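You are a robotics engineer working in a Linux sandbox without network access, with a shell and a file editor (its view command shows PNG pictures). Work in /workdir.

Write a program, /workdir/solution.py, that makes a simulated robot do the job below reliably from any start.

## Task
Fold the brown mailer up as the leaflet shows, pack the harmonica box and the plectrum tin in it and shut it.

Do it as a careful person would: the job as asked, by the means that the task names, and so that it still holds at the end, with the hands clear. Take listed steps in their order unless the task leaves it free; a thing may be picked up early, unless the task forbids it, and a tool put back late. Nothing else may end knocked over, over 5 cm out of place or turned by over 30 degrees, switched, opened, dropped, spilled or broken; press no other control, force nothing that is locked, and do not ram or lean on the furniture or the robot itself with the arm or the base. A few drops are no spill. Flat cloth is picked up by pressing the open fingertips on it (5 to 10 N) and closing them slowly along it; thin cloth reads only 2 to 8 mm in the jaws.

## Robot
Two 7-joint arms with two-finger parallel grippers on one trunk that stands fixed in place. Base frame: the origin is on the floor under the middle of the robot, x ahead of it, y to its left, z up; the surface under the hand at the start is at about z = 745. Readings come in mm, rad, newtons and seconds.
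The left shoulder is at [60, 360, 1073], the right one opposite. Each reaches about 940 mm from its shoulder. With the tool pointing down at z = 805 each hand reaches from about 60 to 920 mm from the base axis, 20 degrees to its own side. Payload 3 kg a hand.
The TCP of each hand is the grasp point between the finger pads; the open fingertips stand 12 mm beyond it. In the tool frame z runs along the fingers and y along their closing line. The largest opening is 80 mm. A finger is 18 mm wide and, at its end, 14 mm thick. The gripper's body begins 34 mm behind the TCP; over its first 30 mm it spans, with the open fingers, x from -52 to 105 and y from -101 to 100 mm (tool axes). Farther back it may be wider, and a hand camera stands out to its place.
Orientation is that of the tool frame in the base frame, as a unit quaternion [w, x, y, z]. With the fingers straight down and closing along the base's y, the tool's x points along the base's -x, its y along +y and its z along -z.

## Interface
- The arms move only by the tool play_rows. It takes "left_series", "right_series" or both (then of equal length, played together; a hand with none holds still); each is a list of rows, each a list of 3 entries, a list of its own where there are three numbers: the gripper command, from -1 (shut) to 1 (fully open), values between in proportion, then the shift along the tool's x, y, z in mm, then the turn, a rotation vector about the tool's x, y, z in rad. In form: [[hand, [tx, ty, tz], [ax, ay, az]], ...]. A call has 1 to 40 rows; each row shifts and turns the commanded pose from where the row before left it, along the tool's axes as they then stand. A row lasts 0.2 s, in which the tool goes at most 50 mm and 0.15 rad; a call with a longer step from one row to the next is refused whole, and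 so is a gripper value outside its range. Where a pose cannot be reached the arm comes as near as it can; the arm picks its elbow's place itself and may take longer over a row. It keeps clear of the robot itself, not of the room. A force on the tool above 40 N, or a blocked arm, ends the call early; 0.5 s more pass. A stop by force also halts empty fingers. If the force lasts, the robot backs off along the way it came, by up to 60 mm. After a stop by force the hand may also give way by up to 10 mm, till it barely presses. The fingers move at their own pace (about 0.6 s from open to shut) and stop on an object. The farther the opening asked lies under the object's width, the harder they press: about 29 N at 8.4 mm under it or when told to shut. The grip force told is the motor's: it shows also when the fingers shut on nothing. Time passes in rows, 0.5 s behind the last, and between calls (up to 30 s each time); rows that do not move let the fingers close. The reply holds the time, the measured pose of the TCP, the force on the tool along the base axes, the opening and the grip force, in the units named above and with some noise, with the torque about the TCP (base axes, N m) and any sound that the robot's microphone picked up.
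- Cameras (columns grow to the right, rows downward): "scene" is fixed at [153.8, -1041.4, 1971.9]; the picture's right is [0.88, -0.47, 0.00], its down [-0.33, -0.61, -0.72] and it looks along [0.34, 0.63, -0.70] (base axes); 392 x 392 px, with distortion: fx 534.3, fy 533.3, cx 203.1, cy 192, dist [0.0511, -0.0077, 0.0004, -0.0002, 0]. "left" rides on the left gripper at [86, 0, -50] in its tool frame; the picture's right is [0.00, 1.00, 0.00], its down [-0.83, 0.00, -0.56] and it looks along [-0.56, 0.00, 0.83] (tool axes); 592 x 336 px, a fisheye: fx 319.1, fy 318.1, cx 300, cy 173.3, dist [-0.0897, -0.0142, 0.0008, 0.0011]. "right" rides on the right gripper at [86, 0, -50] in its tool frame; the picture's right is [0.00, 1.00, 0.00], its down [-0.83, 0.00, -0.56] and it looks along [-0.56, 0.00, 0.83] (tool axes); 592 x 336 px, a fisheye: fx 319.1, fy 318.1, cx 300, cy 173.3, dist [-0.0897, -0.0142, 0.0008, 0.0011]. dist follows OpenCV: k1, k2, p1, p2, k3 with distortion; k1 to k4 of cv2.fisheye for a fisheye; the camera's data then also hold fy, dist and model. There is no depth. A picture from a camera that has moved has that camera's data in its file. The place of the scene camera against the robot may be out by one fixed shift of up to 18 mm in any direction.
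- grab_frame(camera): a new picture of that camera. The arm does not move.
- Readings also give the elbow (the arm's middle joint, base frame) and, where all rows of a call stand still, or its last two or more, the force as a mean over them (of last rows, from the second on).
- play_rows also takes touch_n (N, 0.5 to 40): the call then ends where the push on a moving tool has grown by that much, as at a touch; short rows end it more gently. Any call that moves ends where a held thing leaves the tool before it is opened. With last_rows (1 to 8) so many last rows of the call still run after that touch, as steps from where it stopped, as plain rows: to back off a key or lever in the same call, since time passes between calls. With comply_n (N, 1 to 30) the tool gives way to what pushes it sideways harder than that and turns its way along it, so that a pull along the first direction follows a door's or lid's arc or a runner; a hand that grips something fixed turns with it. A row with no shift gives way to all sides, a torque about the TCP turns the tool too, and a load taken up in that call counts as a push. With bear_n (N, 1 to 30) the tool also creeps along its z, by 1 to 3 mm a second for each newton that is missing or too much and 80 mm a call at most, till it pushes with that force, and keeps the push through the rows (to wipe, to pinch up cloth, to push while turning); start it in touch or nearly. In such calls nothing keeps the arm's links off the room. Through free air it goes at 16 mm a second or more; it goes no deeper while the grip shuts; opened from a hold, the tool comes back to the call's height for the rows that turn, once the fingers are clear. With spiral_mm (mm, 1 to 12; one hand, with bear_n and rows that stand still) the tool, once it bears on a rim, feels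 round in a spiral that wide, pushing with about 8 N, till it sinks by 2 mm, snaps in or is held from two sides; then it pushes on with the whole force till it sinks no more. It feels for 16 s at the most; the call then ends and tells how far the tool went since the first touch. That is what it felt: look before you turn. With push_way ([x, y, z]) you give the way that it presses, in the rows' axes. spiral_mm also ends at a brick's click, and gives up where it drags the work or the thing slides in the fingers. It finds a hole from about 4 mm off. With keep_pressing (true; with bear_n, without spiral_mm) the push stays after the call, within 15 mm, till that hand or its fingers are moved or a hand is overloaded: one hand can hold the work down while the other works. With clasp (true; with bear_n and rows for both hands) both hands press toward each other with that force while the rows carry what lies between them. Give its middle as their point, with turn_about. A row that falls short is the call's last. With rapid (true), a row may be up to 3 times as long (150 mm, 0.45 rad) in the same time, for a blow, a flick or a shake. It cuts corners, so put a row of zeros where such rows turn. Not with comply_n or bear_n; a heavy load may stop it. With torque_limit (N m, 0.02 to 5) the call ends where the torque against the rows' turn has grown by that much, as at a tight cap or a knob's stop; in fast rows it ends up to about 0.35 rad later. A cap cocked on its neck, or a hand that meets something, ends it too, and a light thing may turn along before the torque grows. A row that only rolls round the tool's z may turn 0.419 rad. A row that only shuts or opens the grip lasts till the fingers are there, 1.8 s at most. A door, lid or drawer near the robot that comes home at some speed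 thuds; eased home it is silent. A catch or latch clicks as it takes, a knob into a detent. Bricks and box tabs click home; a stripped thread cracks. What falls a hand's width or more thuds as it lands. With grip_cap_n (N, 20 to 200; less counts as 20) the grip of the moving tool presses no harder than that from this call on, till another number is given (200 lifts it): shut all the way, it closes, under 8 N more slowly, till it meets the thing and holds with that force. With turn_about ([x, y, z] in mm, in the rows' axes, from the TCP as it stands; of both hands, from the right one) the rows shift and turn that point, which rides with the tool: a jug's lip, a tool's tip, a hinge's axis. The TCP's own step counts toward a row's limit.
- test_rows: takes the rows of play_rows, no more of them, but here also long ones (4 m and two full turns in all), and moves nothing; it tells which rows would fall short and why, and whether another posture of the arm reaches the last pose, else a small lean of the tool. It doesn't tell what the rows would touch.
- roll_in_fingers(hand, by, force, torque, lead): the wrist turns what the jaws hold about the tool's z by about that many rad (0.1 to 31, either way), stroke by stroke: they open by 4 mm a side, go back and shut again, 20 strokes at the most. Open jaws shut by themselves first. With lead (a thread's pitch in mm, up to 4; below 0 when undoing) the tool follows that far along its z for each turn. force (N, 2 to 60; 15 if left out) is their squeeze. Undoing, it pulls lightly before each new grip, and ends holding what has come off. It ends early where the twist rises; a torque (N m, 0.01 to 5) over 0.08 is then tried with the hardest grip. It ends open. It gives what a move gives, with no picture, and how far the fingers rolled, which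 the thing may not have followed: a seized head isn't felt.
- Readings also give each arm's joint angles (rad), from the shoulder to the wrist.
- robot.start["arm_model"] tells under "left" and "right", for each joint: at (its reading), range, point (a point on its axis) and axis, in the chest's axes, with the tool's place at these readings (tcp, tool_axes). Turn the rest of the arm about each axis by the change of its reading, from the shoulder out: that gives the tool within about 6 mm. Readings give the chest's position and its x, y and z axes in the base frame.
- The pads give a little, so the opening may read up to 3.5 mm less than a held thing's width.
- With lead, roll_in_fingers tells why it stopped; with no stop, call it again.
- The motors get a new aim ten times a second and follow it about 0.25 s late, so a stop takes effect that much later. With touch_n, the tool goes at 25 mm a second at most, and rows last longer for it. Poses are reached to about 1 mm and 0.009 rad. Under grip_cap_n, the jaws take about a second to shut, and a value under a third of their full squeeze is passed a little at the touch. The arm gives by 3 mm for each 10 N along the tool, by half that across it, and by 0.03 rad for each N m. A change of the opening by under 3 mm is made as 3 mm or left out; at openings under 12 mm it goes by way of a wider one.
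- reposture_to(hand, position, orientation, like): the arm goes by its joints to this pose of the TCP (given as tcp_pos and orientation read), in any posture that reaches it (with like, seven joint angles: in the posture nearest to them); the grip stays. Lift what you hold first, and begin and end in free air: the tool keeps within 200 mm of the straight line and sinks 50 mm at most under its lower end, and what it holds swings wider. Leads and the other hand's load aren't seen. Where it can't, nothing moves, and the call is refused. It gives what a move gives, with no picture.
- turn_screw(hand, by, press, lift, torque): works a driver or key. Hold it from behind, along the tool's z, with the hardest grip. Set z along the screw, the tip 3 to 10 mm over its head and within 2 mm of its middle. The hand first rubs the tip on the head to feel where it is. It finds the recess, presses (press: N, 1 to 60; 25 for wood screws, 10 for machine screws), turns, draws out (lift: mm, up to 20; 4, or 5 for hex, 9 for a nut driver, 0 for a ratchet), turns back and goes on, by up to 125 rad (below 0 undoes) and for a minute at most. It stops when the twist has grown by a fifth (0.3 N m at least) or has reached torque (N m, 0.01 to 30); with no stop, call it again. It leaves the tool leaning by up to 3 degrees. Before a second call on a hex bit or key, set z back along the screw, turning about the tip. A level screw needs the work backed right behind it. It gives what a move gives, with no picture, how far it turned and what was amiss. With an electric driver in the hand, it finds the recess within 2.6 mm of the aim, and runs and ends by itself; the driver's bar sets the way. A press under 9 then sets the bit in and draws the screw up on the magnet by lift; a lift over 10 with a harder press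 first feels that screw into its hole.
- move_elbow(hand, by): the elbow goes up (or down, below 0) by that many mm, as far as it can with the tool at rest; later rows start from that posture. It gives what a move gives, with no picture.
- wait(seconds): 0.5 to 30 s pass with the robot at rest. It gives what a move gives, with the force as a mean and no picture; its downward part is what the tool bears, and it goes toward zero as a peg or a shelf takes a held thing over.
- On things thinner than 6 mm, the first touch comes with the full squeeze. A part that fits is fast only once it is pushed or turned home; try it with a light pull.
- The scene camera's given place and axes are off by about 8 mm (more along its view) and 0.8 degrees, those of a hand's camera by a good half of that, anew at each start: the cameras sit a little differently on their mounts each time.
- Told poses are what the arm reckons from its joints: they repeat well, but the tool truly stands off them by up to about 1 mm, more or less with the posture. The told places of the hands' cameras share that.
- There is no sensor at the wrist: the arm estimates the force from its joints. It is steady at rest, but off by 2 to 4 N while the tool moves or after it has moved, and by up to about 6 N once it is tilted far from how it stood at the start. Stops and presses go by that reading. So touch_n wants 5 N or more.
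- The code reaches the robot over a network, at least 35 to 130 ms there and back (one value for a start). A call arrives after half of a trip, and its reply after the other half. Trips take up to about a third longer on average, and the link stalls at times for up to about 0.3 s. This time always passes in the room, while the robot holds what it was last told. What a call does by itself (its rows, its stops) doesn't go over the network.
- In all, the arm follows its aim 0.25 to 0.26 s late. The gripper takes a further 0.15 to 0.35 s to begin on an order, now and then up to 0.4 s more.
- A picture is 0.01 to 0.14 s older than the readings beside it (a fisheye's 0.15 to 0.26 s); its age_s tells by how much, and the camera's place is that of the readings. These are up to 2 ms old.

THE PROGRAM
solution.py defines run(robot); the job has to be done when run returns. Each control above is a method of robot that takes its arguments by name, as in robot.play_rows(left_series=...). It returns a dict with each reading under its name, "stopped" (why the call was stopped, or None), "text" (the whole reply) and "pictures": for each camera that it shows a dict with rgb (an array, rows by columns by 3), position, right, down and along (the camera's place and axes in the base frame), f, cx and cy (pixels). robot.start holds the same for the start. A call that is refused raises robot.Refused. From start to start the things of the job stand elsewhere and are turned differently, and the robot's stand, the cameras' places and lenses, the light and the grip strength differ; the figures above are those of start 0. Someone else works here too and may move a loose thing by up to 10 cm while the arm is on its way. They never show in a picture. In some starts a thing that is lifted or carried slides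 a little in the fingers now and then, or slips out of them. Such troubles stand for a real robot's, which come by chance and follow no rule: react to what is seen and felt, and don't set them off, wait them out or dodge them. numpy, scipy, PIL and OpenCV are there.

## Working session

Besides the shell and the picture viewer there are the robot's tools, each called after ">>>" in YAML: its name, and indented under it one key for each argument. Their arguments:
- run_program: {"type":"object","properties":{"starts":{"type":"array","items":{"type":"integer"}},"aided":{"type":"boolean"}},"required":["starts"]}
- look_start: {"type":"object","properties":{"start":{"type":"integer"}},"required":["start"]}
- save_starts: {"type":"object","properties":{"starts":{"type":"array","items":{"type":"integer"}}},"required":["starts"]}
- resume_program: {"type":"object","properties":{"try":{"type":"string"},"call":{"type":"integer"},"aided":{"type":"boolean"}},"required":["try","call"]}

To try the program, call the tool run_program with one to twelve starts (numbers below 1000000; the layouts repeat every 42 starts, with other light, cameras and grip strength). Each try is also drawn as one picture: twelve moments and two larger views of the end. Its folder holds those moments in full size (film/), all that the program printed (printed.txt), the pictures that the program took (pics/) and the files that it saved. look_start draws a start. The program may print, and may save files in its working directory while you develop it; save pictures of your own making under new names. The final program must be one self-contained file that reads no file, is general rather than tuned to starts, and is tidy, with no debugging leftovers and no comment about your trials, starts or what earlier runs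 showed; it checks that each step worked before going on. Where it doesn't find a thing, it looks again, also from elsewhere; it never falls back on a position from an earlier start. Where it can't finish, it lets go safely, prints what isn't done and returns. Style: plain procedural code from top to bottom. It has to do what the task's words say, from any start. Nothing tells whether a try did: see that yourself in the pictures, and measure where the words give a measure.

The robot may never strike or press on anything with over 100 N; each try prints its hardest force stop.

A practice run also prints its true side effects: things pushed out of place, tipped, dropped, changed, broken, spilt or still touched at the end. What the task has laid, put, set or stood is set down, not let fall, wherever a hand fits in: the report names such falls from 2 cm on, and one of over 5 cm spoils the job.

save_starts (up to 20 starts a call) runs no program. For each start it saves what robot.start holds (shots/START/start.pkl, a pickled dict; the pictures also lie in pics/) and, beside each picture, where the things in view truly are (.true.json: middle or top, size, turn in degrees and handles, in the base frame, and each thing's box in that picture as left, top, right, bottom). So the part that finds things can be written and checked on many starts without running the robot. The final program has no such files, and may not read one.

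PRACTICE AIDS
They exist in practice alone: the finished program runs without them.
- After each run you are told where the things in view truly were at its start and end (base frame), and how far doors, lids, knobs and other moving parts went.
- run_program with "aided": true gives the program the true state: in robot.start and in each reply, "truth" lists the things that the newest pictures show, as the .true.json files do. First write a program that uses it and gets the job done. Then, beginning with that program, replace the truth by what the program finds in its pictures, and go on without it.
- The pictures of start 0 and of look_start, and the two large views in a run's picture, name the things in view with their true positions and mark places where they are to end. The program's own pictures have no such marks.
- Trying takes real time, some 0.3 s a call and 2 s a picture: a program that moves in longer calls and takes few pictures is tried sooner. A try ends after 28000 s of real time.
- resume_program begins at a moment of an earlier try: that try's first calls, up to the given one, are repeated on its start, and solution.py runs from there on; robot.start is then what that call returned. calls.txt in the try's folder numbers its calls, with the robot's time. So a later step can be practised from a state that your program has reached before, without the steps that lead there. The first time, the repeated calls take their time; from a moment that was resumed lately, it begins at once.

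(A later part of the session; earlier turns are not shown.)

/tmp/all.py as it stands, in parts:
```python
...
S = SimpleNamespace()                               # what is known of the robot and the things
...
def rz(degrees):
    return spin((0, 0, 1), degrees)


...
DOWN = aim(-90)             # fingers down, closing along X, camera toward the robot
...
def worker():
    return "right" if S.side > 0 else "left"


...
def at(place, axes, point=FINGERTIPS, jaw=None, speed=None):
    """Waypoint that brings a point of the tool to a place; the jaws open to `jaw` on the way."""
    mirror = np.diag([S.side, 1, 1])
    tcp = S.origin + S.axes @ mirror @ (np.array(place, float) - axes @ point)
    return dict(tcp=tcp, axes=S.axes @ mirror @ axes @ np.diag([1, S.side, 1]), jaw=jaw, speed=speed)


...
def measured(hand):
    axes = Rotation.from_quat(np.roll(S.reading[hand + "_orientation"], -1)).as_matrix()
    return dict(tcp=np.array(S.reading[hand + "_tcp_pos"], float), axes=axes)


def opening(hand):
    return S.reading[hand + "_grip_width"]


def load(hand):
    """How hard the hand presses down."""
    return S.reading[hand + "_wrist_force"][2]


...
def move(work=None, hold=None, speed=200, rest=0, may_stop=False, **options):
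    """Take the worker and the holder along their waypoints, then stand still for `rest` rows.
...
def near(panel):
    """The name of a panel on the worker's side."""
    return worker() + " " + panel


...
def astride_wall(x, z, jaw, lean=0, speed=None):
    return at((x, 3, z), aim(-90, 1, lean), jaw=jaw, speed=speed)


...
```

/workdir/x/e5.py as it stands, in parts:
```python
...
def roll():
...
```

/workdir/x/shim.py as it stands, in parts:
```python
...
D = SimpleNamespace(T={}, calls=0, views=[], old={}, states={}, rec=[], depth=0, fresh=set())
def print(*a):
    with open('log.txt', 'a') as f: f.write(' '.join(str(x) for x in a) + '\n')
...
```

```bash
cd /workdir; cat runs/037_start198/log.txt | cut -c1-260 | tail -90; sed -n 195,235p runs/037_start198/solution.py
```

```text
0 235s tilt |l F0,-3,0 |r F1,1,6 w2.9 > F=91 B=88 lfe=78 lbe=87 rbe=90 ro=90 rt=84 ri=95 L=6 M3,1,22 y0 t14
1 236s under |l F-3,-3,1 > lo=-3 M3,1,22 y0 t14
2 238s down |r F5,-3,6 w2.9 > lo=10 lt=11 li=10
3 239s up 45 |l F-1,-2,0 > lfe=86 lo=35 M0,2,1 y0 t0
4 241s up 90 |l F-1,-2,0 > lfe=89 lbe=89 lo=85 lt=7 li=6
#### end roll_up -1 t=241.3 F=91 B=88 lfe=89 lbe=89 rbe=90 lo=85 lt=7 li=6 ro=90 rt=84 ri=95 L=6
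5 244s over 45 |l F-2,-1,2 > lo=90 lt=30 li=14
6 246s over 90 |l F-2,-2,2 > lt=75 li=11
7 248s over 120 |l F0,-2,2 elb255,-260 > lt=99 li=14
8 249s over 135 |l F0,-2,1 elb244,-260 > li=32
9 251s close 34 |l F1,-1,3 elb234,-260 > li=46
10 252s close 26 |l F1,-1,2 elb235,-260 > li=56
11 253s close 18 |l F3,-2,2 w21.8 elb236,-260 > lt=98 li=64
#### end roll_over -1 t=253.1 F=91 B=88 lfe=90 lbe=89 rbe=90 lo=89 lt=98 li=64 ro=90 rt=84 ri=95 L=6
12 256s lean |l F5,-1,4 e2,1,2 elb227,-260 > 
13 258s pinch |l F1,-4,11 e1,1,3 w13.2 elb229,-260 > lt=72 li=108
14 260s upright |l F-2,-3,11 e-1,1,3 w9.4 > lt=71 li=109
   !! ['heard: click, click']
15 263s palm |l F-1,-3,17 e-1,2,6 w9.6 elb258,-261 > lt=81 li=99
16 266s off |l F0,-1,0 > L=4
#### end latch -1 t=265.7 F=91 B=89 lfe=90 lbe=90 rbe=90 lo=90 lt=81 li=98 ro=90 rt=84 ri=95 L=4
def swap():
    move([here('left', (0, 0, 0)), W([-260, -20, 140], ori(-120, 5))], [here('right', (0, 0, 80), v=100), W([280, 0, 150], ori(-90))]); flap_hold()
def push_b():
    def Q(t, x=40, dz=0): return peg(t, x, dz)
    move(right=[W([260, 100, 200], ori(-90)), Q(45, 150), Q(45, 54)]); move(right=[Q(t, 54) for t in (60, 80, 96)], hold=1, v=120, say='B up')
    move(right=[Q(t, 54) for t in (80, 60)] + [Q(60, 170), W([260, 0, 180], ori(-90))], hold=1, say='B off')
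LEAN = 12
def FG(t, g=0, dz=.5, v=None, r=31, **k): return wall(t, -64 if G.sg > 0 else -63, g, r=r if G.sg > 0 else r + 8, dz=dz, lean=LEAN, v=v, **k)
def hold_f():
    home('left', W([-260, 0, 180], ori(-90)))
    move([W([-160, -30, 170], ori(-135, 10)), FG(72, 70, r=50, dz=70, face=82), FG(72, 70, r=50, dz=-2, face=82, v=80), FG(82, 24, r=50, v=60), FG(82, 10, r=38, v=60)], hold=1, say='at F')
    for r in (34, 32, 30): move(FG(82, 10, r=r, v=20), hold=2, say='r%d' % r)
    move(FG(82, r=30), hold=4, say='grip')
    move(right=[here('right', (0, 0, 60), v=100), W([280, 0, 150], ori(-90))]); home('right', W([280, 0, 150], ori(-90)))
    move(right=[W([260, 100, 200], ori(-90)), peg(45, 150), peg(45)]); move(right=[peg(t) for t in (60, 80, 95)], hold=1, v=120, say='B up')
    move(FG(92, r=30, v=30), hold=1, say='F92')
    move(right=[peg(t) for t in (80, 60)] + [peg(60, 170), W([260, 0, 180], ori(-90))], hold=1, say='B off'); snap('right'); need('B', 80, 100)
def tilted(w, a, v=None):
    c = G.o + G.R @ A([-88 * G.sg, 0, 0.]); Q = G.R @ ry(-a * G.sg) @ G.R.T
    return dict(p=c + Q @ (w['p'] - c), R=Q @ w['R'], g=None, v=v)
RY = 3
def flap(t, r=116, v=None):
    c, s = cs(t); off = 1.5 + 14 * max(0, cs(60 - t)[1])
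    return W([88 + r * c + off * s, -4, 1.5 + r * s - off * c], ori(-90, 9, -30), (0, 13.2, 12), g=0, v=v)
def roll_up():
    move(tilted(FG(92, r=30), 15, 40), [flap(25, 190), flap(19, 145)], hold=1, say='tilt')
    move(right=flap(19, v=60), say='under')
    move(FG(92, r=30, v=40), hold=1, say='down')
    for ts in ((30, 45), (60, 75, 90)): move(right=[flap(t, v=100) for t in ts], hold=1, say='up %d' % ts[-1])
def roll_over():
    def O(f, r, lean, g=46, v=None):
        c, s = cs(f); c2, s2 = cs(f / 2); R = ori(-90, np.interp(f, [75, 130], [9, 2]), -lean); n = A([c, 0, s]); V = A([[0, g / 2, 12], [0, g / 2 + 13.2, 12]])
        h = V @ R.T @ n; tip = np.average(V, 0, np.exp(-(h - h.min()) / 1.5))
        return W(A([88 - 6.5 * s2 - r * s, np.interp(f, [75, 130], [-4, RY]), 65 + 6.5 * c2 + r * c]) + n * (1.5 + tip @ R.T @ n - h.min()), R, tip, g=g, v=v)
    move(right=[O(0, 46, 30, g) for g in (12, 24, 36, 46)], v=60)
    for q in (((15, 44, 30), (30, 43, 28), (45, 42, 26)), ((60, 42, 24), (75, 41, 22), (90, 38, 20)), ((105, 37, 16), (120, 40, 10)), ((135, 46, 4, 42),)):
        move(right=[O(*k) for k in q], v=60, hold=1, say='over %d' % q[-1][0])
    def C(z, g, x=None, v=None): return W([91 - g / 2 if x is None else x, RY, z], ori(-90, 1), g=g, v=v)
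    for z, g in ((30, 34), (28, 26), (27, 18)): move(right=C(z, g), v=30, hold=2, say='close %d' % g)
    if abs(G.r[real('right') + '_grip_width'] - 18) > 4: raise Stop('jam')
def latch():
```

```bash
cd /workdir; python3 - <<'E'
import pickle,numpy as np
np.set_printoptions(suppress=True,precision=1,linewidth=220)
r=pickle.load(open('runs/050_start195/rec.pkl','rb'))
e=[x for x in r if x['call']==127][-1]
for k,v in e['T'].items(): print(k,v)
r=pickle.load(open('runs/037_start198/rec.pkl','rb'))
print(type(r),len(r)); print(r[-3] if not isinstance(r[-3],dict) else {k:(v if k!='T' else '..') for k,v in r[-3].items()})
E
grep -n "^## \|^#### \|click" runs/03[3-7]*/log.txt | head -60
```

```text
brown mailer {'name': 'brown mailer', 'centre': [484.0, 91.0, 746.0], 'size': [176.0, 113.0, 3.0], 'yaw': -90.0, 'tilt': 0, 'foot_top_z': [745.0, 748.0]}
harmonica box {'name': 'harmonica box', 'centre': [707.0, 374.0, 756.0], 'size': [105.0, 34.0, 22.0], 'yaw': -4.0, 'tilt': 0, 'foot_top_z': [745.0, 767.0]}
inside {'name': 'brown mailer inside', 'top': [488.0, 91.0, 748.0], 'size': [132.0, 86.0], 'yaw': -90.0}
plectrum tin {'name': 'plectrum tin', 'centre': [648.0, -194.0, 754.0], 'size': [79.0, 51.0, 19.0], 'yaw': -90.0, 'tilt': 0, 'foot_top_z': [745.0, 764.0]}
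right inner wall {'name': 'brown mailer right inner wall', 'centre': [483.0, 9.0, 782.0], 'handles': [[483.0, 9.0, 759.0]], 'moves': 'turns', 'axis': [-1.0, 0.01, 0.0], 'pivot': [483.0, 9.0, 813.0], 'now': 119.5, 'shut_open': [90.0, 0.0]}
reel table {'name': 'reel table', 'centre': [565.0, -320.0, 752.0], 'size': [54.0, 54.0, 14.0], 'yaw': -90.0, 'tilt': 0, 'foot_top_z': [745.0, 759.0]}
empty reel {'name': 'empty reel', 'centre': [690.0, -352.0, 750.0], 'size': [127.0, 125.0, 11.0], 'yaw': -90.0, 'tilt': 0, 'foot_top_z': [745.0, 756.0]}
left inner wall {'name': 'brown mailer left inner wall', 'centre': [488.0, 281.0, 748.0], 'handles': [[488.0, 304.0, 748.0]], 'moves': 'turns', 'axis': [1.0, -0.01, -0.01], 'pivot': [487.0, 250.0, 748.0], 'now': 0.1, 'shut_open': [90.0, 0.0]}
left wall top {'name': 'brown mailer left wall top', 'centre': [485.0, 246.0, 747.0], 'moves': 'turns', 'axis': [1.0, -0.01, 0.0], 'pivot': [485.0, 242.0, 747.0], 'now': -0.1, 'shut_open': [90.0, 0.0]}
right wall top {'name': 'brown mailer right wall top', 'centre': [483.0, 6.0, 811.0], 'moves': 'turns', 'axis': [-1.0, 0.01, 0.0], 'pivot': [483.0, 3.0, 810.0], 'now': 60.1, 'shut_open': [90.0, 0.0]}
left outer wall {'name': 'brown mailer left outer wall', 'centre': [484.0, 211.0, 747.0], 'moves': 'turns', 'axis': [1.0, -0.01, 0.0], 'pivot': [484.0, 179.0, 746.0], 'now': 0.8, 'shut_open': [90.0, 0.0]}
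reel nut {'name': 'reel nut', 'centre': [490.0, -305.0, 752.0], 'size': [27.0, 27.0, 15.0], 'yaw': -90.0, 'tilt': 0, 'foot_top_z': [745.0, 760.0]}
left back ear {'name': 'brown mailer left back ear', 'centre': [520.0, 178.0, 780.0], 'handles': [[500.0, 180.0, 778.0]], 'moves': 'turns', 'axis': [0.12, 0.0, 0.99], 'pivot': [545.0, 175.0, 778.0], 'now': 84.0, 'shut_open': [90.0, 0.0]}
right outer wall {'name': 'brown mailer right outer wall', 'centre': [483.0, 3.0, 778.0], 'moves': 'turns', 'axis': [-1.0, 0.01, 0.0], 'pivot': [483.0, 2.0, 746.0], 'now': 90.4, 'shut_open': [90.0, 0.0]}
left front ear {'name': 'brown mailer left front ear', 'centre': [453.0, 181.0, 776.0], 'handles': [[472.0, 184.0, 772.0]], 'moves': 'turns', 'axis': [-0.01, 0.0, -1.0], 'pivot': [428.0, 176.0, 779.0], 'now': 78.9, 'shut_open': [90.0, 0.0]}
right back ear {'name': 'brown mailer right back ear', 'centre': [519.0, 6.0, 780.0], 'handles': [[499.0, 6.0, 778.0]], 'moves': 'turns', 'axis': [-0.12, 0.0, -0.99], 'pivot': [544.0, 5.0, 778.0], 'now': 90.0, 'shut_open': [90.0, 0.0]}
front wall {'name': 'brown mailer front wall', 'centre': [428.0, 91.0, 778.0], 'moves': 'turns', 'axis': [0.01, 1.0, 0.0], 'pivot': [427.0, 91.0, 746.0], 'now': 90.7, 'shut_open': [90.0, 0.0]}
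right front ear {'name': 'brown mailer right front ear', 'centre': [452.0, 6.0, 776.0], 'handles': [[471.0, 6.0, 772.0]], 'moves': 'turns', 'axis': [0.01, 0.0, 1.0], 'pivot': [427.0, 6.0, 779.0], 'now': 89.9, 'shut_open': [90.0, 0.0]}
playback head {'name': 'playback head', 'centre': [440.0, -385.0, 765.0], 'size': [18.0, 18.0, 26.0], 'yaw': -90.0, 'tilt': 0, 'foot_top_z': [752.0, 778.0]}
back wall {'name': 'brown mailer back wall', 'centre': [544.0, 90.0, 778.0], 'moves': 'turns', 'axis': [-0.01, -1.0, 0.0], 'pivot': [540.0, 90.0, 746.0], 'now': 82.8, 'shut_open': [90.0, 0.0]}
left lid wing {'name': 'brown mailer left lid wing', 'centre': [541.0, 221.0, 858.0], 'handles': [[541.0, 246.0, 863.0]], 'moves': 'turns', 'axis': [-0.03, 0.25, 0.97], 'pivot': [540.0, 198.0, 862.0], 'now': 0.0, 'shut_open': [90.0, 0.0]}
lid {'name': 'brown mailer lid', 'centre': [552.0, 92.0, 865.0], 'moves': 'turns', 'axis': [0.0, -1.0, 0.01], 'pivot': [548.0, 92.0, 810.0], 'now': 0.7, 'shut_open': [90.0, 0.0]}
guide roller {'name': 'guide roller', 'centre': [575.0, -400.0, 754.0], 'size': [25.0, 25.0, 18.0], 'yaw': -90.0, 'tilt': 0, 'foot_top_z': [745.0, 763.0]}
roller cap {'name': 'roller cap', 'centre': [510.0, -400.0, 751.0], 'size': [18.0, 18.0, 12.0], 'yaw': -90.0, 'tilt': 0, 'foot_top_z': [745.0, 757.0]}
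erase head {'name': 'erase head', 'centre': [440.0, -425.0, 765.0], 'size': [18.0, 18.0, 26.0], 'yaw': -90.0, 'tilt': 0, 'foot_top_z': [752.0, 778.0]}
right lid wing {'name': 'brown mailer right lid wing', 'centre': [554.0, -10.0, 864.0], 'handles': [[555.0, -33.0, 875.0]], 'moves': 'turns', 'axis': [-0.12, 0.0, -0.99], 'pivot': [554.0, 13.0, 862.0], 'now': 0.0, 'shut_open': [90.0, 0.0]}
record head {'name': 'record head', 'centre': [440.0, -465.0, 765.0], 'size': [18.0, 18.0, 26.0], 'yaw': -90.0, 'tilt': 0, 'foot_top_z': [752.0, 778.0]}
head holder {'name': 'head holder', 'centre': [440.0, -465.0, 752.0], 'size': [200.0, 35.0, 14.0], 'yaw': -90.0, 'tilt': 0, 'foot_top_z': [745.0, 759.0]}
tuck flap {'name': 'brown mailer tuck flap', 'centre': [532.0, 91.0, 947.0], 'handles': [[530.0, 91.0, 967.0]], 'moves': 'turns', 'axis': [-0.01, -1.0, 0.0], 'pivot': [534.0, 91.0, 919.0], 'now': 1.3, 'shut_open': [90.0, 0.0]}
<class 'list'> 17
{'say': 'upright', 'ang': {'F': 91.2, 'B': 87.5, 'lfe': 89.7, 'lbe': 89.7, 'rbe': 89.5, 'lo': 90.2, 'lt': 70.7, 'li': 109.4, 'ro': 89.6, 'rt': 84.3, 'ri': 95.0, 'L': 6.0, 'lw': -0.5, 'rw': -0.0}, 'T': '..', 'o': array([470.,   7., 745.]), 'R': array([[-0.,  1.,  0.],
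       [-1., -0., -0.],
       [-0.,  0.,  1.]]), 'r': {'time_s': 260.5, 'left_tcp_pos': [477.1, 92.3, 784.1], 'left_orientation': [0.01, 0.017, 1.0, 0.001], 'left_wrist_force': [-3.1, 2.0, 10.8], 'left_wrist_torque': [0.06, 0.14, -0.04], 'left_grip_width': 9.4, 'left_gripper_force': 12.9, 'left_joint angles': [0.469, 0.424, 0.082, 2.395, -0.157, 0.311, 0.66], 'left_elbow': [240.0, 261.1, 1326.9], 'right_tcp_pos': [411.4, -55.1, 784.9], 'right_orientation': [0.064, -0.69, 0.716, 0.084], 'right_wrist_force': [-0.3, 0.5, 4.6], 'right_wrist_torque': [0.28, -0.3, 0.15], 'right_grip_width': 2.9, 'right_gripper_force': 22.9, 'right_joint angles': [0.405, 0.387, 0.314, 2.531, 0.457, 0.138, -1.29], 'right_elbow': [226.1, -261.0, 1336.0], "left joints allow a turn about the tool's z of": [4.887, -1.571]}}
runs/033_start198/log.txt:1:   !! ['heard: click, click']
runs/033_start198/log.txt:25:heard: click, click
runs/033_start198/log.txt:41:#### end probe 1 t=213.5 F=91 B=88 lfe=78 rfe=90 lbe=88 rbe=90 ro=90 rt=90 ri=89 L=4
runs/035_start198/log.txt:10:   !! ['heard: click, click']
runs/035_start198/log.txt:13:#### end latch 1 t=216.9 F=91 B=88 lfe=78 lbe=87 ro=90 rt=84 ri=95 L=4
runs/035_start198/log.txt:15:#### end free_f 1 t=222.7 F=91 B=88 lfe=78 lbe=87 ro=90 rt=84 ri=95 L=4 T=1
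runs/035_start198/log.txt:21:#### end hold_f2 -1 t=232.8 F=91 B=88 lfe=78 lbe=87 ro=90 rt=84 ri=95 L=6 T=1
runs/035_start198/log.txt:27:#### end roll_up -1 t=241.3 F=91 B=88 lfe=89 lbe=89 lo=84 lt=7 li=6 ro=90 rt=84 ri=95 L=6 T=1
runs/036_start198/log.txt:6:#### end roll_up -1 t=241.3 F=91 B=88 lfe=78 lbe=87 ro=90 rt=84 ri=95 L=6 T=1
runs/036_start198/log.txt:14:#### end roll_over -1 t=253.7 F=91 B=88 lfe=75 lbe=88 ro=90 rt=84 ri=95 L=4 T=1
runs/036_start198/log.txt:31:STOP no click
runs/037_start198/log.txt:6:#### end roll_up -1 t=241.3 F=91 B=88 lfe=89 lbe=89 rbe=90 lo=85 lt=7 li=6 ro=90 rt=84 ri=95 L=6
runs/037_start198/log.txt:14:#### end roll_over -1 t=253.1 F=91 B=88 lfe=90 lbe=89 rbe=90 lo=89 lt=98 li=64 ro=90 rt=84 ri=95 L=6
runs/037_start198/log.txt:18:   !! ['heard: click, click']
runs/037_start198/log.txt:21:#### end latch -1 t=265.7 F=91 B=89 lfe=90 lbe=90 rbe=90 lo=90 lt=81 li=98 ro=90 rt=84 ri=95 L=4
```

```bash
cd /workdir; cat > /tmp/l.py <<'E'
import pickle,sys,glob,numpy as np
from scipy.spatial.transform import Rotation as Rot
np.set_printoptions(suppress=True,precision=1,linewidth=220)
d=glob.glob('/workdir/runs/*%s'%sys.argv[1])[-1]; rec=pickle.load(open(d+'/rec.pkl','rb')); a,b=map(int,sys.argv[2:4]); h=sys.argv[4] if len(sys.argv)>4 else 'right'
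for e in rec:
    if a<=e['call']<=b:
        T=e['T']; m=T['brown mailer']; Q=Rot.from_euler('z',m['yaw'],degrees=True).as_matrix(); O=np.array([*m['centre'][:2],745]); r=e['r']
        R=Rot.from_quat(np.roll(r[h+'_orientation'],-1)).as_matrix(); tip=Q.T@(np.array(r[h+'_tcp_pos'])+12*R[:,2]-O); F=Q.T@r[h+'_wrist_force']
        o,t,i=[T[h+' '+k]['now'] for k in ('outer wall','wall top','inner wall')]
        A=np.radians([o,o+t,o+t+i]); L=np.array([63.5,6.5,64.2]); X=88+L@np.cos(A); Z=1.5+L@np.sin(A)
        print(e['call'],'tip',tip,'F',F,'w',r[h+'_grip_width'],'gf',r[h+'_gripper_force'],'o %.1f t %.1f i %.1f tab %.1f,%.1f'%(o,t,i,X,Z),'B %.0f'%T['back wall']['now'])
E
python3 /tmp/l.py 050_start195 122 146; for s in 182 190 45; do echo $s; grep -n "roll_inner\|FAILED" runs/049_start$s/log.txt | cut -c1-60; done
```

```text
122 tip [72.7  2.2 30.1] F [-1.7 -0.5  0.4] w 34.4 gf 0.3 o 89.8 t 91.8 i 52.9 tab 44.4,12.6 B 84
123 tip [77.2  2.1 28.4] F [0.1 1.1 2.2] w 25.1 gf 1.0 o 89.7 t 93.9 i 63.1 tab 56.5,5.6 B 85
124 tip [80.8  1.9 27.6] F [-2.1 -0.5  2. ] w 19.9 gf 11.8 o 89.3 t 88.6 i 75.6 tab 64.0,3.7 B 84
125 tip [83.7  4.3 26.4] F [-2.7  1.4  0.7] w 32.3 gf 1.2 o 89.1 t 91.1 i 72.3 tab 63.2,3.7 B 84
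126 tip [87.   4.8 27.2] F [-1.4  1.6  6.3] w 12.8 gf 36.8 o 90.4 t 67.0 i 112.9 tab 81.9,3.3 B 83
127 tip [85.4  2.9 26.4] F [ 3.7 -0.2  8.5] w 8.9 gf 36.9 o 90.4 t 60.1 i 119.5 tab 81.9,4.0 B 83
128 tip [85.3  2.9 26.3] F [ 7.8 -1.5 27.5] w 8.9 gf 36.6 o 90.4 t 60.5 i 119.1 tab 81.9,4.0 B 83
129 tip [84.3  1.9 21.8] F [0.3 1.1 0.3] w 15.0 gf 0.1 o 89.6 t 70.6 i 104.1 tab 76.0,3.3 B 82
130 tip [82.7  2.7 21.7] F [ 6.3 -3.9 25.9] w 15.0 gf 0.1 o 90.4 t 70.6 i 103.7 tab 75.5,3.2 B 82
131 tip [84.7  3.3 26. ] F [-0.7  0.2 -1.5] w 32.1 gf 0.7 o 89.0 t 70.2 i 95.6 tab 66.2,5.3 B 82
132 tip [86.8  4.8 26.4] F [-2.4  1.7  2. ] w 12.5 gf 36.6 o 90.4 t 64.1 i 115.7 tab 81.9,3.6 B 82
134 tip [84.4  4.2 23.9] F [1.7 0.5 0.4] w 9.1 gf 37.2 o 90.1 t 66.6 i 113.4 tab 82.0,3.4 B 82
134 tip [84.4  4.2 23.9] F [1.7 0.5 0.4] w 9.1 gf 37.2 o 90.1 t 66.6 i 113.4 tab 82.0,3.4 B 82
135 tip [84.3  4.1 23.9] F [ 8.4 -1.5 21. ] w 9.1 gf 37.3 o 90.3 t 66.3 i 113.6 tab 81.9,3.4 B 82
136 tip [83.   3.3 21.8] F [-0.6 -0.4  2.1] w 15.2 gf 1.0 o 89.5 t 69.6 i 103.2 tab 73.9,3.7 B 82
137 tip [82.6  3.4 21.4] F [ 5.4 -5.4 25.7] w 15.8 gf 4.2 o 89.4 t 73.1 i 99.1 tab 73.1,3.4 B 82
138 tip [83.3  3.5 25.8] F [ 0.3  0.8 -1.2] w 32.1 gf 0.1 o 89.0 t 69.6 i 95.2 tab 65.1,5.7 B 82
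139 tip [87.8  2.5 26.6] F [-0.6  0.4  2.5] w 12.8 gf 37.6 o 90.4 t 64.7 i 115.2 tab 82.0,3.5 B 82
140 tip [85.8  2.2 25.6] F [4.6 0.2 5.1] w 8.9 gf 37.0 o 90.4 t 59.9 i 119.7 tab 81.9,4.0 B 82
141 tip [85.6  2.2 25.5] F [ 8.5 -2.5 26.3] w 8.9 gf 37.3 o 90.4 t 60.2 i 119.4 tab 81.9,4.0 B 82
142 tip [83.6  1.2 22.2] F [1.3 0.4 5.4] w 15.0 gf 0.2 o 89.9 t 65.3 i 109.2 tab 75.9,3.8 B 82
143 tip [82.1  1.3 21.5] F [ 6.3 -4.  28.8] w 14.8 gf 0.1 o 90.4 t 70.9 i 102.6 tab 74.6,3.2 B 82
144 tip [83.   4.1 23.4] F [-0.8 -0.6  1.4] w 30.0 gf 0.1 o 88.9 t 69.3 i 94.8 tab 64.4,6.0 B 82
145 tip [218.3   1.9 149.6] F [-0.7 -0.  -0.4] w 29.9 gf 0.0 o 51.4 t 45.9 i 64.3 tab 65.9,77.8 B 64
182
54:157 352s roll_inner_wall |l w3.0
76:177 392s FAILED the tabs of the right inner wall do not c
190
52:147 341s roll_inner_wall |l F1,1,8 e1,1,4 w2.8
74:167 384s FAILED the tabs of the right inner wall do not c
45
54:150 334s roll_inner_wall |l F3,-2,6 e1,1,3 w2.8
76:170 373s FAILED the tabs of the right inner wall do not c
```

```bash
cd /workdir; python3 - <<'E'
import pickle,numpy as np
from scipy.spatial.transform import Rotation as Rot
np.set_printoptions(suppress=True,precision=1,linewidth=220)
for run,h in (('033','right'),('034','right'),('035','right'),('036','left'),('037','left')):
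    import glob
    d=glob.glob('runs/%s_*'%run)[0]
    try: rec=pickle.load(open(d+'/rec.pkl','rb'))
    except Exception as e: print(run,e); continue
    print(run)
    for e in rec:
        r=e['r']; a=e['ang']; s=h[0]
        if a[s+'t']<55 or a[s+'i']<60: continue
        Q,O=e['R'],e['o']
        R=Rot.from_quat(np.roll(r[h+'_orientation'],-1)).as_matrix(); tip=Q.T@(np.array(r[h+'_tcp_pos'])+12*R[:,2]-O); F=Q.T@r[h+'_wrist_force']
        o,t,i=a[s+'o'],a[s+'t'],a[s+'i']
        A=np.radians([o,o+t,o+t+i]); L=np.array([63.5,6.5,64.2]); X=88+L@np.cos(A); Z=1.5+L@np.sin(A)
        if tip[2]<40: print('  %-10s'%e['say'],'tip',tip,'F',F,'w',r[h+'_grip_width'],'gf',r[h+'_gripper_force'],'o %.1f t %.1f i %.1f tab %.1f,%.1f'%(o,t,i,X,Z))
E
```

```text
033
  pinch      tip [84.8  3.4 22.5] F [ 1.  -3.5 17.6] w 9.6 gf 15.0 o 90.2 t 80.3 i 100.0 tab 81.9,1.9
  open       tip [85.5  2.6 20.1] F [-1.  -0.9  7.5] w 30.5 gf 0.0 o 89.6 t 85.8 i 93.5 tab 80.7,1.3
034
  pinch 23   tip [81.8  3.  27.4] F [-4.1 -2.1  9.5] w 18.7 gf 19.9 o 89.0 t 86.2 i 79.5 tab 65.7,3.6
  pinch 21   tip [86.2  4.  24.5] F [ 3.  -3.6 10.7] w 9.1 gf 22.7 o 90.3 t 69.7 i 110.3 tab 81.9,3.0
  stopped palm 18 tip [86.4  3.4 22.1] F [0.9 0.  0.1] w 14.2 gf 0.0 o 89.9 t 69.5 i 109.1 tab 80.3,3.1
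035
  lean       tip [86.4  7.3 26.7] F [-4.9 -1.   3.3] w 38.4 gf 1.7 o 89.0 t 90.5 i 73.3 tab 63.6,3.7
  pinch      tip [90.2  7.5 26.7] F [-2.9 -4.4  6.7] w 15.1 gf 22.8 o 90.4 t 68.5 i 111.5 tab 81.9,3.1
  upright    tip [85.9  7.5 24. ] F [ 0.  -0.8  0.8] w 13.7 gf 0.1 o 89.9 t 69.4 i 109.1 tab 80.2,3.1
  palm 16 g14 tip [84.6  7.9 22.1] F [ 2.1 -3.8 15.1] w 13.7 gf 0.1 o 89.8 t 69.9 i 108.5 tab 80.1,3.1
  palm 16 g4 tip [85.2  8.1 21.9] F [ 5.3 -6.3 17.7] w 9.8 gf 14.0 o 90.3 t 68.7 i 110.2 tab 80.7,3.1
  palm 16 g14 tip [85.5  8.1 22.1] F [ 0.9 -1.2 -0.5] w 14.4 gf 0.0 o 89.9 t 69.4 i 109.3 tab 80.5,3.1
  palm 14 g14 tip [84.5  8.  22. ] F [ 4.5 -3.3 19.2] w 14.4 gf 0.1 o 90.4 t 69.1 i 109.5 tab 80.3,3.1
  palm 14 g4 tip [85.   8.1 22. ] F [ 3.9 -3.5 20.9] w 10.1 gf 13.4 o 90.2 t 68.9 i 109.7 tab 80.4,3.1
  palm 14 g14 tip [85.5  7.7 22.1] F [-0.2  0.1  0.2] w 14.4 gf 0.1 o 89.8 t 72.4 i 106.7 tab 80.8,2.8
  palm 12 g14 tip [83.7  8.4 20.5] F [ 1.7 -2.8 20.1] w 14.4 gf 0.0 o 90.4 t 83.2 i 96.4 tab 81.1,1.5
  at F       tip [ 61.4 -58.9  28.3] F [ 1.3 -0.2  1. ] w 36.2 gf 0.0 o 89.6 t 84.4 i 95.0 tab 80.9,1.5
  grip       tip [ 61.4 -59.   28.4] F [ 0.8 -0.5  1.5] w 2.9 gf 22.9 o 89.6 t 84.3 i 95.0 tab 80.7,1.5
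  F92        tip [ 60.9 -55.6  28.7] F [-0.1 -1.6  1.5] w 2.9 gf 23.2 o 89.6 t 84.3 i 95.0 tab 80.7,1.5
  tilt       tip [ 69.4 -55.6  34.5] F [1.4 0.9 2.1] w 2.9 gf 23.2 o 89.6 t 84.3 i 95.0 tab 80.7,1.5
  under      tip [ 69.2 -55.7  34.5] F [ 1.1 -0.4  1.6] w 2.9 gf 22.9 o 89.6 t 84.3 i 95.0 tab 80.7,1.5
  down       tip [ 61.6 -55.8  28.7] F [ 2.6 -0.7  2. ] w 2.9 gf 22.9 o 89.6 t 84.3 i 95.0 tab 80.7,1.5
  up 45      tip [ 60.8 -56.   28.9] F [1.  0.2 2.5] w 2.9 gf 23.2 o 89.6 t 84.3 i 95.0 tab 80.7,1.5
  up 90      tip [ 61.1 -55.8  28.6] F [1.4 0.9 3.1] w 2.9 gf 22.7 o 89.6 t 84.3 i 95.0 tab 80.7,1.5
  over 45    tip [ 63.7 -57.5  28.7] F [ 6.8 -3.   4.2] w 3.6 gf 23.0 o 89.6 t 84.3 i 95.0 tab 80.7,1.5
  over 90    tip [ 63.8 -56.9  28.6] F [ 6.5 -1.   1.2] w 5.8 gf 22.9 o 89.6 t 84.3 i 95.0 tab 80.7,1.5
  stopped over 120 tip [ 66.2 -55.   28.9] F [ 6.5 -0.5  0.3] w 5.3 gf 23.0 o 89.6 t 84.3 i 95.0 tab 80.7,1.5
036
037
  close 18   tip [-81.    3.8  27.2] F [ 2.5 -2.2  2.1] w 21.8 gf 11.2 o 89.1 t 97.6 i 63.6 tab 60.9,3.8
  lean       tip [-84.3   4.2  27.8] F [ 5.  -1.   3.8] w 32.9 gf 0.8 o 89.1 t 97.1 i 64.2 tab 61.0,3.8
  pinch      tip [-89.1   4.5  28.3] F [ 0.9 -3.7 10.7] w 13.2 gf 22.7 o 90.4 t 72.3 i 107.8 tab 81.9,2.7
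  upright    tip [-85.5   4.4  27.1] F [-1.9 -3.2 10.8] w 9.4 gf 12.9 o 90.2 t 70.7 i 109.4 tab 82.0,2.9
  palm       tip [-85.3   5.   21.1] F [-1.4 -2.7 17.1] w 9.6 gf 13.0 o 90.1 t 81.2 i 99.2 tab 82.0,1.8
```

```bash
cd /workdir; tail -8 runs/037_start198/calls.txt | cut -c1-400; echo; grep -n "" runs/050_start195/calls.txt | sed -n '120,136p' | cut -c1-300; head -3 runs/050_start195/calls.txt | cut -c1-200; grep -n "def move" -A32 runs/037_start198/solution.py | grep -n "g\b\|/ 40"
```

```text
117 250.7 s play_rows
118 251.9 s play_rows
119 253.1 s play_rows
120 255.8 s play_rows
121 257.6 s play_rows
122 260.5 s play_rows
123 262.7 s play_rows
124 265.7 s play_rows

120:120 276.6 s play_rows
121:121 278.0 s play_rows
122:122 279.4 s play_rows
123:123 280.6 s play_rows
124:124 281.8 s play_rows
125:125 283.7 s play_rows
126:126 285.5 s play_rows
127:127 288.5 s play_rows
128:128 290.7 s play_rows
129:129 292.5 s play_rows
130:130 294.8 s play_rows
131:131 296.2 s play_rows
132:132 298.0 s play_rows
133:133 300.3 s play_rows
134:134 301.5 s play_rows
135:135 303.6 s play_rows
136:136 305.4 s play_rows
1 2.4 s play_rows
2 2.4 s grab_frame
3 2.5 s grab_frame
2:44-    if G.sg < 0: left, right = right, left
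9:51-        p, R = G.cmd[h]; g = G.grip[h]; rows[h] = []
11:53-            if w['g'] is not None: g = gw(w['g'])
15:57-                rows[h].append([float(g), (Ri.T @ (w['p'] - p) / n).tolist(), (rv / n).tolist()])
17:59-        G.cmd[h] = (p, R); G.grip[h] = g
```

```bash
cd /workdir; head -16 runs/035_start198/log.txt | cut -c1-250; grep -n "def latch" -A22 runs/035_start198/solution.py | cut -c1-200; cat runs/034_start198/log.txt | cut -c1-220 | head -20
```

```text
0 195s lean |r F-5,-1,3 elb270,-239 > F=91 B=84 lfe=78 lbe=89 ro=89 rt=90 ri=73 L=6
1 197s pinch |r F-3,-4,7 e-2,0,3 w15.1 elb270,-243 > rt=68 ri=112 M2,1,1 y0 t0
2 200s upright |r F0,-1,1 > ri=109
3 202s palm 16 g14 |r F2,-4,15 e0,1,6 > 
4 204s palm 16 g4 |r F5,-6,18 e0,1,6 w9.8 > ri=110
5 206s palm 16 g14 |r F1,-1,0 e1,1,6 > 
6 208s palm 14 g14 |r F5,-3,19 e0,1,8 > 
7 210s palm 14 g4 |r F4,-3,21 e0,1,8 w10.1 > 
8 212s palm 14 g14 |r F0,0,0 e1,1,8 > rt=72 ri=107
   !! ['heard: click, click']
9 214s palm 12 g14 |r F2,-3,20 e-1,1,9 > rt=83 ri=96
10 217s off |r F0,1,0 > B=88 L=4
#### end latch 1 t=216.9 F=91 B=88 lfe=78 lbe=87 ro=90 rt=84 ri=95 L=4
11 219s F free |l F0,-2,1 > 
#### end free_f 1 t=222.7 F=91 B=88 lfe=78 lbe=87 ro=90 rt=84 ri=95 L=4 T=1
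   home left [-0.1 -0.1  0.2  2.6  0.   0.6  0.1] [ 120.   343.9 1393.9] 1.0s
235:def latch():
236-    def C(z, g, v=None): return W([84.8, RY, z], ori(-90, 1), g=g, v=v)
237-    def L(x, z, g, b=20): return W([x, RY, z], ori(-90, 1, b), g=g)
238-    clicks = 0
239-    move(right=[L(84, 27, 30, 10), L(88, 25, 38)], v=60, hold=1, say='lean')
240-    for k in range(3):
241-        r = move(right=L(92, 24, 0), v=15, hold=4, say='pinch'); clicks += str(r.get('heard')).count('click')
242-        if G.r[real('right') + '_grip_width'] < 28: break
243-        move(right=L(89, 24, 38), hold=2)
244-    else: raise Stop('jam')
245-    move(right=[L(88, 25, 21, 10), C(24, 14)], v=50, hold=2, say='upright')
246-    for z in (16, 14, 12):
247-        for g in (14, 4, 14):
248-            if clicks >= 2: break
249-            r = move(right=C(z, g), v=8, hold=3, say='palm %d g%d' % (z, g)); clicks += str(r.get('heard')).count('click')
250-    move(right=[C(24, 30, 30), C(24.1, 30, .3), C(100, 30, 100), W([220, 0, 150], ori(-90))], say='off')
251-    if clicks < 2: raise Stop('no click')
252-def free_f():
253-    move(here('left', g=30), hold=3, say='F free')
254-    move([here('left', (-8, 0, 70), v=120), W([-160, -30, 170], ori(-135, 10)), W([-280, 0, 150], ori(-90))])
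255-def hold_f2():
256-    home('right', W([280, 0, 150], ori(-90))); home('left', W([-260, 0, 180], ori(-90)))
257-    move([W([-160, -30, 170], ori(-135, 10)), FG(85, 36, r=30, dz=70), FG(85, 36, r=30, v=80)], hold=1, say='at F')
0 194s pinch 23 |r F-4,-2,9 e-3,0,4 w18.7 elb270,-233 > F=91 B=84 lfe=78 rfe=90 lbe=89 rbe=89 ro=89 rt=86 ri=80
1 198s pinch 21 |r F3,-4,11 e1,1,4 w9.1 elb270,-231 > rt=70 ri=110
   !! ['stopped in row 2 (right hand): the force on the tool passed its limit at 40 N (the readings are from']
2 200s stopped palm 18 |r F1,0,0 e2,0,4 elb270,-229 > 
STOP stopped in row 2 (right hand): the force on the tool passed 
```

```bash
cd /workdir
cat > x/e.py <<'E'

def d_tab(tag):
    h = worker(); m = D.T['brown mailer']; Q = rz(m['yaw']); p = measured(h); tip = Q.T @ (p['tcp'] + 12 * p['axes'][:, 2] - [*m['centre'][:2], 745])
    o, t, i = [D.T[h + ' ' + k]['now'] for k in ('outer wall', 'wall top', 'inner wall')]
    A = np.radians([o, o + t, o + t + i]); L = np.array([63.5, 6.5, 64.2])
    print('   %d %-12s' % (D.calls, tag), 'tip', tip, 'F', Q.T @ S.reading[h + '_wrist_force'], 'w', opening(h), 'gf', S.reading[h + '_gripper_force'], 'o %.1f t %.1f i %.1f tab %.1f,%.1f' % (o, t, i, 88 + L @ np.cos(A), 1.5 + L @ np.sin(A)), 'B %.0f' % D.T['back wall']['now'])
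def latch_inner_wall():
    S.clicks = 0
    def go(tag, w, **k):
        move(w, may_stop=True, **k); d_tab(tag)
    go('lean', [astride_wall(84, 27, 28, 8), astride_wall(86, 26, 32, 15)], speed=60)
    go('pinch', astride_wall(90, 25, 0, 15), speed=15, rest=4)
    if S.side > 0:
        go('up 7.5', astride_wall(84.8, 26, 7.5), speed=50, rest=3)
        for g in (14, 8.8, 14, 8, 14, 7, 14, 5.5, 9):
            go('g %.1f' % g, astride_wall(84.8, 26, g), rest=4)
        go('g 14', astride_wall(84.8, 26, 14), rest=3)
        go('cap 0', astride_wall(84.8, 26, 0), rest=6, grip_cap_n=20)
        go('g 14', astride_wall(84.8, 26, 14), rest=3, grip_cap_n=200)
    else:
        go('up 14', astride_wall(84.8, 25, 14), speed=50, rest=3)
    go('g 8.5', astride_wall(84.8, 23, 8.5), speed=20, rest=4)
    go('palm 16', astride_wall(84.8, 16, 8.5), speed=8, rest=2)
    if S.clicks < 2: go('palm 12', astride_wall(84.8, 12, 8.5), speed=8, rest=2)
    if S.clicks < 2:
        go('open', astride_wall(84.8, 23, 14), speed=20, rest=3)
        go('palm 16', astride_wall(84.8, 16, 14), speed=8, rest=2)
        go('cap 0', astride_wall(84.8, 16, 0), rest=6, grip_cap_n=20)
    if S.clicks < 2: go('palm 11', astride_wall(84.8, 11, 0), speed=8, rest=2)
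    go('open', astride_wall(84.8, 23, 15), speed=20, rest=4, grip_cap_n=200)
    go('home', astride_wall(84.8, 12, 15), speed=8, rest=2)
    go('off', astride_wall(84.8, 24, 30), speed=30, rest=3)
    move([astride_wall(84.8, 100, 30, speed=100), at((220, 0, 150), DOWN)]); d_tab('away')
    if S.clicks < 2:
        raise RuntimeError("the tabs of the %s do not click home" % near("inner wall"))
E
./mk truth verbose=roll_inner_wall extra=x/e.py resume=049_start195:3
```

```text
resume 049_start195 call 98
```

>>> resume_program:
  try: "runs/049_start195"
  call: 98
  aided: true

```text
start 195: the program ran to its end; ended at 237 s after 4 calls; force stops 1, the hardest at 40 N; side effects: band mailer right inner is still touched; band mailer front is still touched; picture: runs/051_start195/film.png
truly, at the start (base frame, mm): brown mailer middle [536.0, 157.0, 746.0], turned -78.0 degrees; harmonica box middle [707.0, 374.0, 756.0], turned -4.0 degrees; brown mailer inside top [540.0, 158.0, 748.0], turned -78.0 degrees; plectrum tin middle [751.0, -166.0, 754.0], turned -129.0 degrees; brown mailer right inner wall middle [575.0, -28.0, 746.0], turned to 0.0 degrees (shut 90.0, open 0.0); reel table middle [565.0, -320.0, 752.0], turned -90.0 degrees; empty reel middle [690.0, -352.0, 750.0], turned -90.0 degrees; brown mailer left inner wall middle [496.0, 342.0, 746.0], turned to 0.0 degrees (shut 90.0, open 0.0); brown mailer left wall top middle [504.0, 309.0, 746.0], turned to 0.0 degrees (shut 90.0, open 0.0); brown mailer right wall top middle [568.0, 6.0, 746.0], turned to 0.0 degrees (shut 90.0, open 0.0); brown mailer left outer wall middle [511.0, 275.0, 746.0], turned to -0.0 degrees (shut 90.0, open 0.0); reel nut middle [490.0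, -305.0, 752.0], turned -90.0 degrees; brown mailer left back ear middle [598.0, 283.0, 746.0], turned to 0.0 degrees (shut 90.0, open 0.0); brown mailer right outer wall middle [560.0, 40.0, 746.0], turned to -0.0 degrees (shut 90.0, open 0.0); brown mailer left front ear middle [428.0, 247.0, 746.0], turned to -0.0 degrees (shut 90.0, open 0.0); brown mailer right back ear middle [643.0, 68.0, 746.0], turned to 0.0 degrees (shut 90.0, open 0.0)
truly, at the end (base frame, mm): brown mailer middle [483.0, 93.0, 747.0], turned -90.0 degrees; harmonica box middle [707.0, 374.0, 756.0], turned -4.0 degrees; brown mailer inside top [487.0, 93.0, 748.0], turned -90.0 degrees; plectrum tin middle [648.0, -194.0, 754.0], turned -90.0 degrees; brown mailer right inner wall middle [482.0, -96.0, 746.0], turned to -0.0 degrees (shut 90.0, open 0.0); brown mailer left front ear middle [447.0, 183.0, 780.0], turned to 78.9 degrees (shut 90.0, open 0.0); brown mailer right wall top middle [482.0, -62.0, 746.0], turned to 0.0 degrees (shut 90.0, open 0.0); brown mailer front wall middle [422.0, 93.0, 777.0], turned to 81.5 degrees (shut 90.0, open 0.0); brown mailer right outer wall middle [482.0, -27.0, 747.0], turned to -0.0 degrees (shut 90.0, open 0.0); brown mailer left outer wall middle [484.0, 213.0, 747.0], turned to 0.3 degrees (shut 90.0, open 0.0); brown mailer left wall top middle [484.0, 248.0, 747.0], turned to -0.1 degrees (shut 90.0, open 0.0); brown mailer right front ear middle [446.0, 2.0, 780.0], turned to 76.7 degrees (shut 90.0, open 0.0); brown mailer left back ear middle [539.0, 178.0, 786.0], turned to 88.0 degrees (shut 90.0, open 0.0); brown mailer right back ear middle [538.0, 8.0, 786.0], turned to 90.4 degrees (shut 90.0, open 0.0); brown mailer left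 inner wall middle [485.0, 282.0, 747.0], turned to 0.1 degrees (shut 90.0, open 0.0); brown mailer back wall middle [559.0, 92.0, 772.0], turned to 52.2 degrees (shut 90.0, open 0.0)
truly, parts that move: brown mailer right inner wall turns from 90 (shut) to 0 (open) degrees: 0 at the start, 0 to 0.1 on the way, -0 at the end; brown mailer left inner wall turns from 90 (shut) to 0 (open) degrees: 0 at the start, 0 to 0.1 on the way, 0.1 at the end; brown mailer left wall top turns from 90 (shut) to 0 (open) degrees: 0 at the start, -0.1 to 0 on the way, -0.1 at the end; brown mailer right wall top turns from 90 (shut) to 0 (open) degrees: 0 at the start, -0.1 to 0 on the way, 0 at the end; brown mailer left outer wall turns from 90 (shut) to 0 (open) degrees: -0 at the start, -0 to 0.3 on the way, 0.3 at the end; brown mailer left back ear turns from 90 (shut) to 0 (open) degrees: 0 at the start, 0 to 88 on the way, 88 at the end; brown mailer right outer wall turns from 90 (shut) to 0 (open) degrees: -0 at the start, -0 to -0 on the way, -0 at the end; brown mailer left front ear turns from 90 (shut) to 0 (open) degrees: -0 at the start, -0 to 78.9 on the way, 78.9 at the end
```

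```bash
cd /workdir; ./lg | cut -c1-230
```

```text
== /workdir/runs/051_start195
#### step 3 fold_side_walls from call 98
   !! call 102 ['stopped in row 1 (left hand): the force on the tool passed its limit at 40 N ']
102 236s FAILED a move was cut short: stopped in row 1 (left hand): the force on the tool passed its limit at 40 N (the readings are from after the stop); the commanded pose is now the measured one |l w4.0 > F=82 B=52 lfe=79 lbe=8
move:195 < move:1573 < close_on_front:1090 < hold_leaning_front:1103 < fold_side_walls:1387 < run:1586
```

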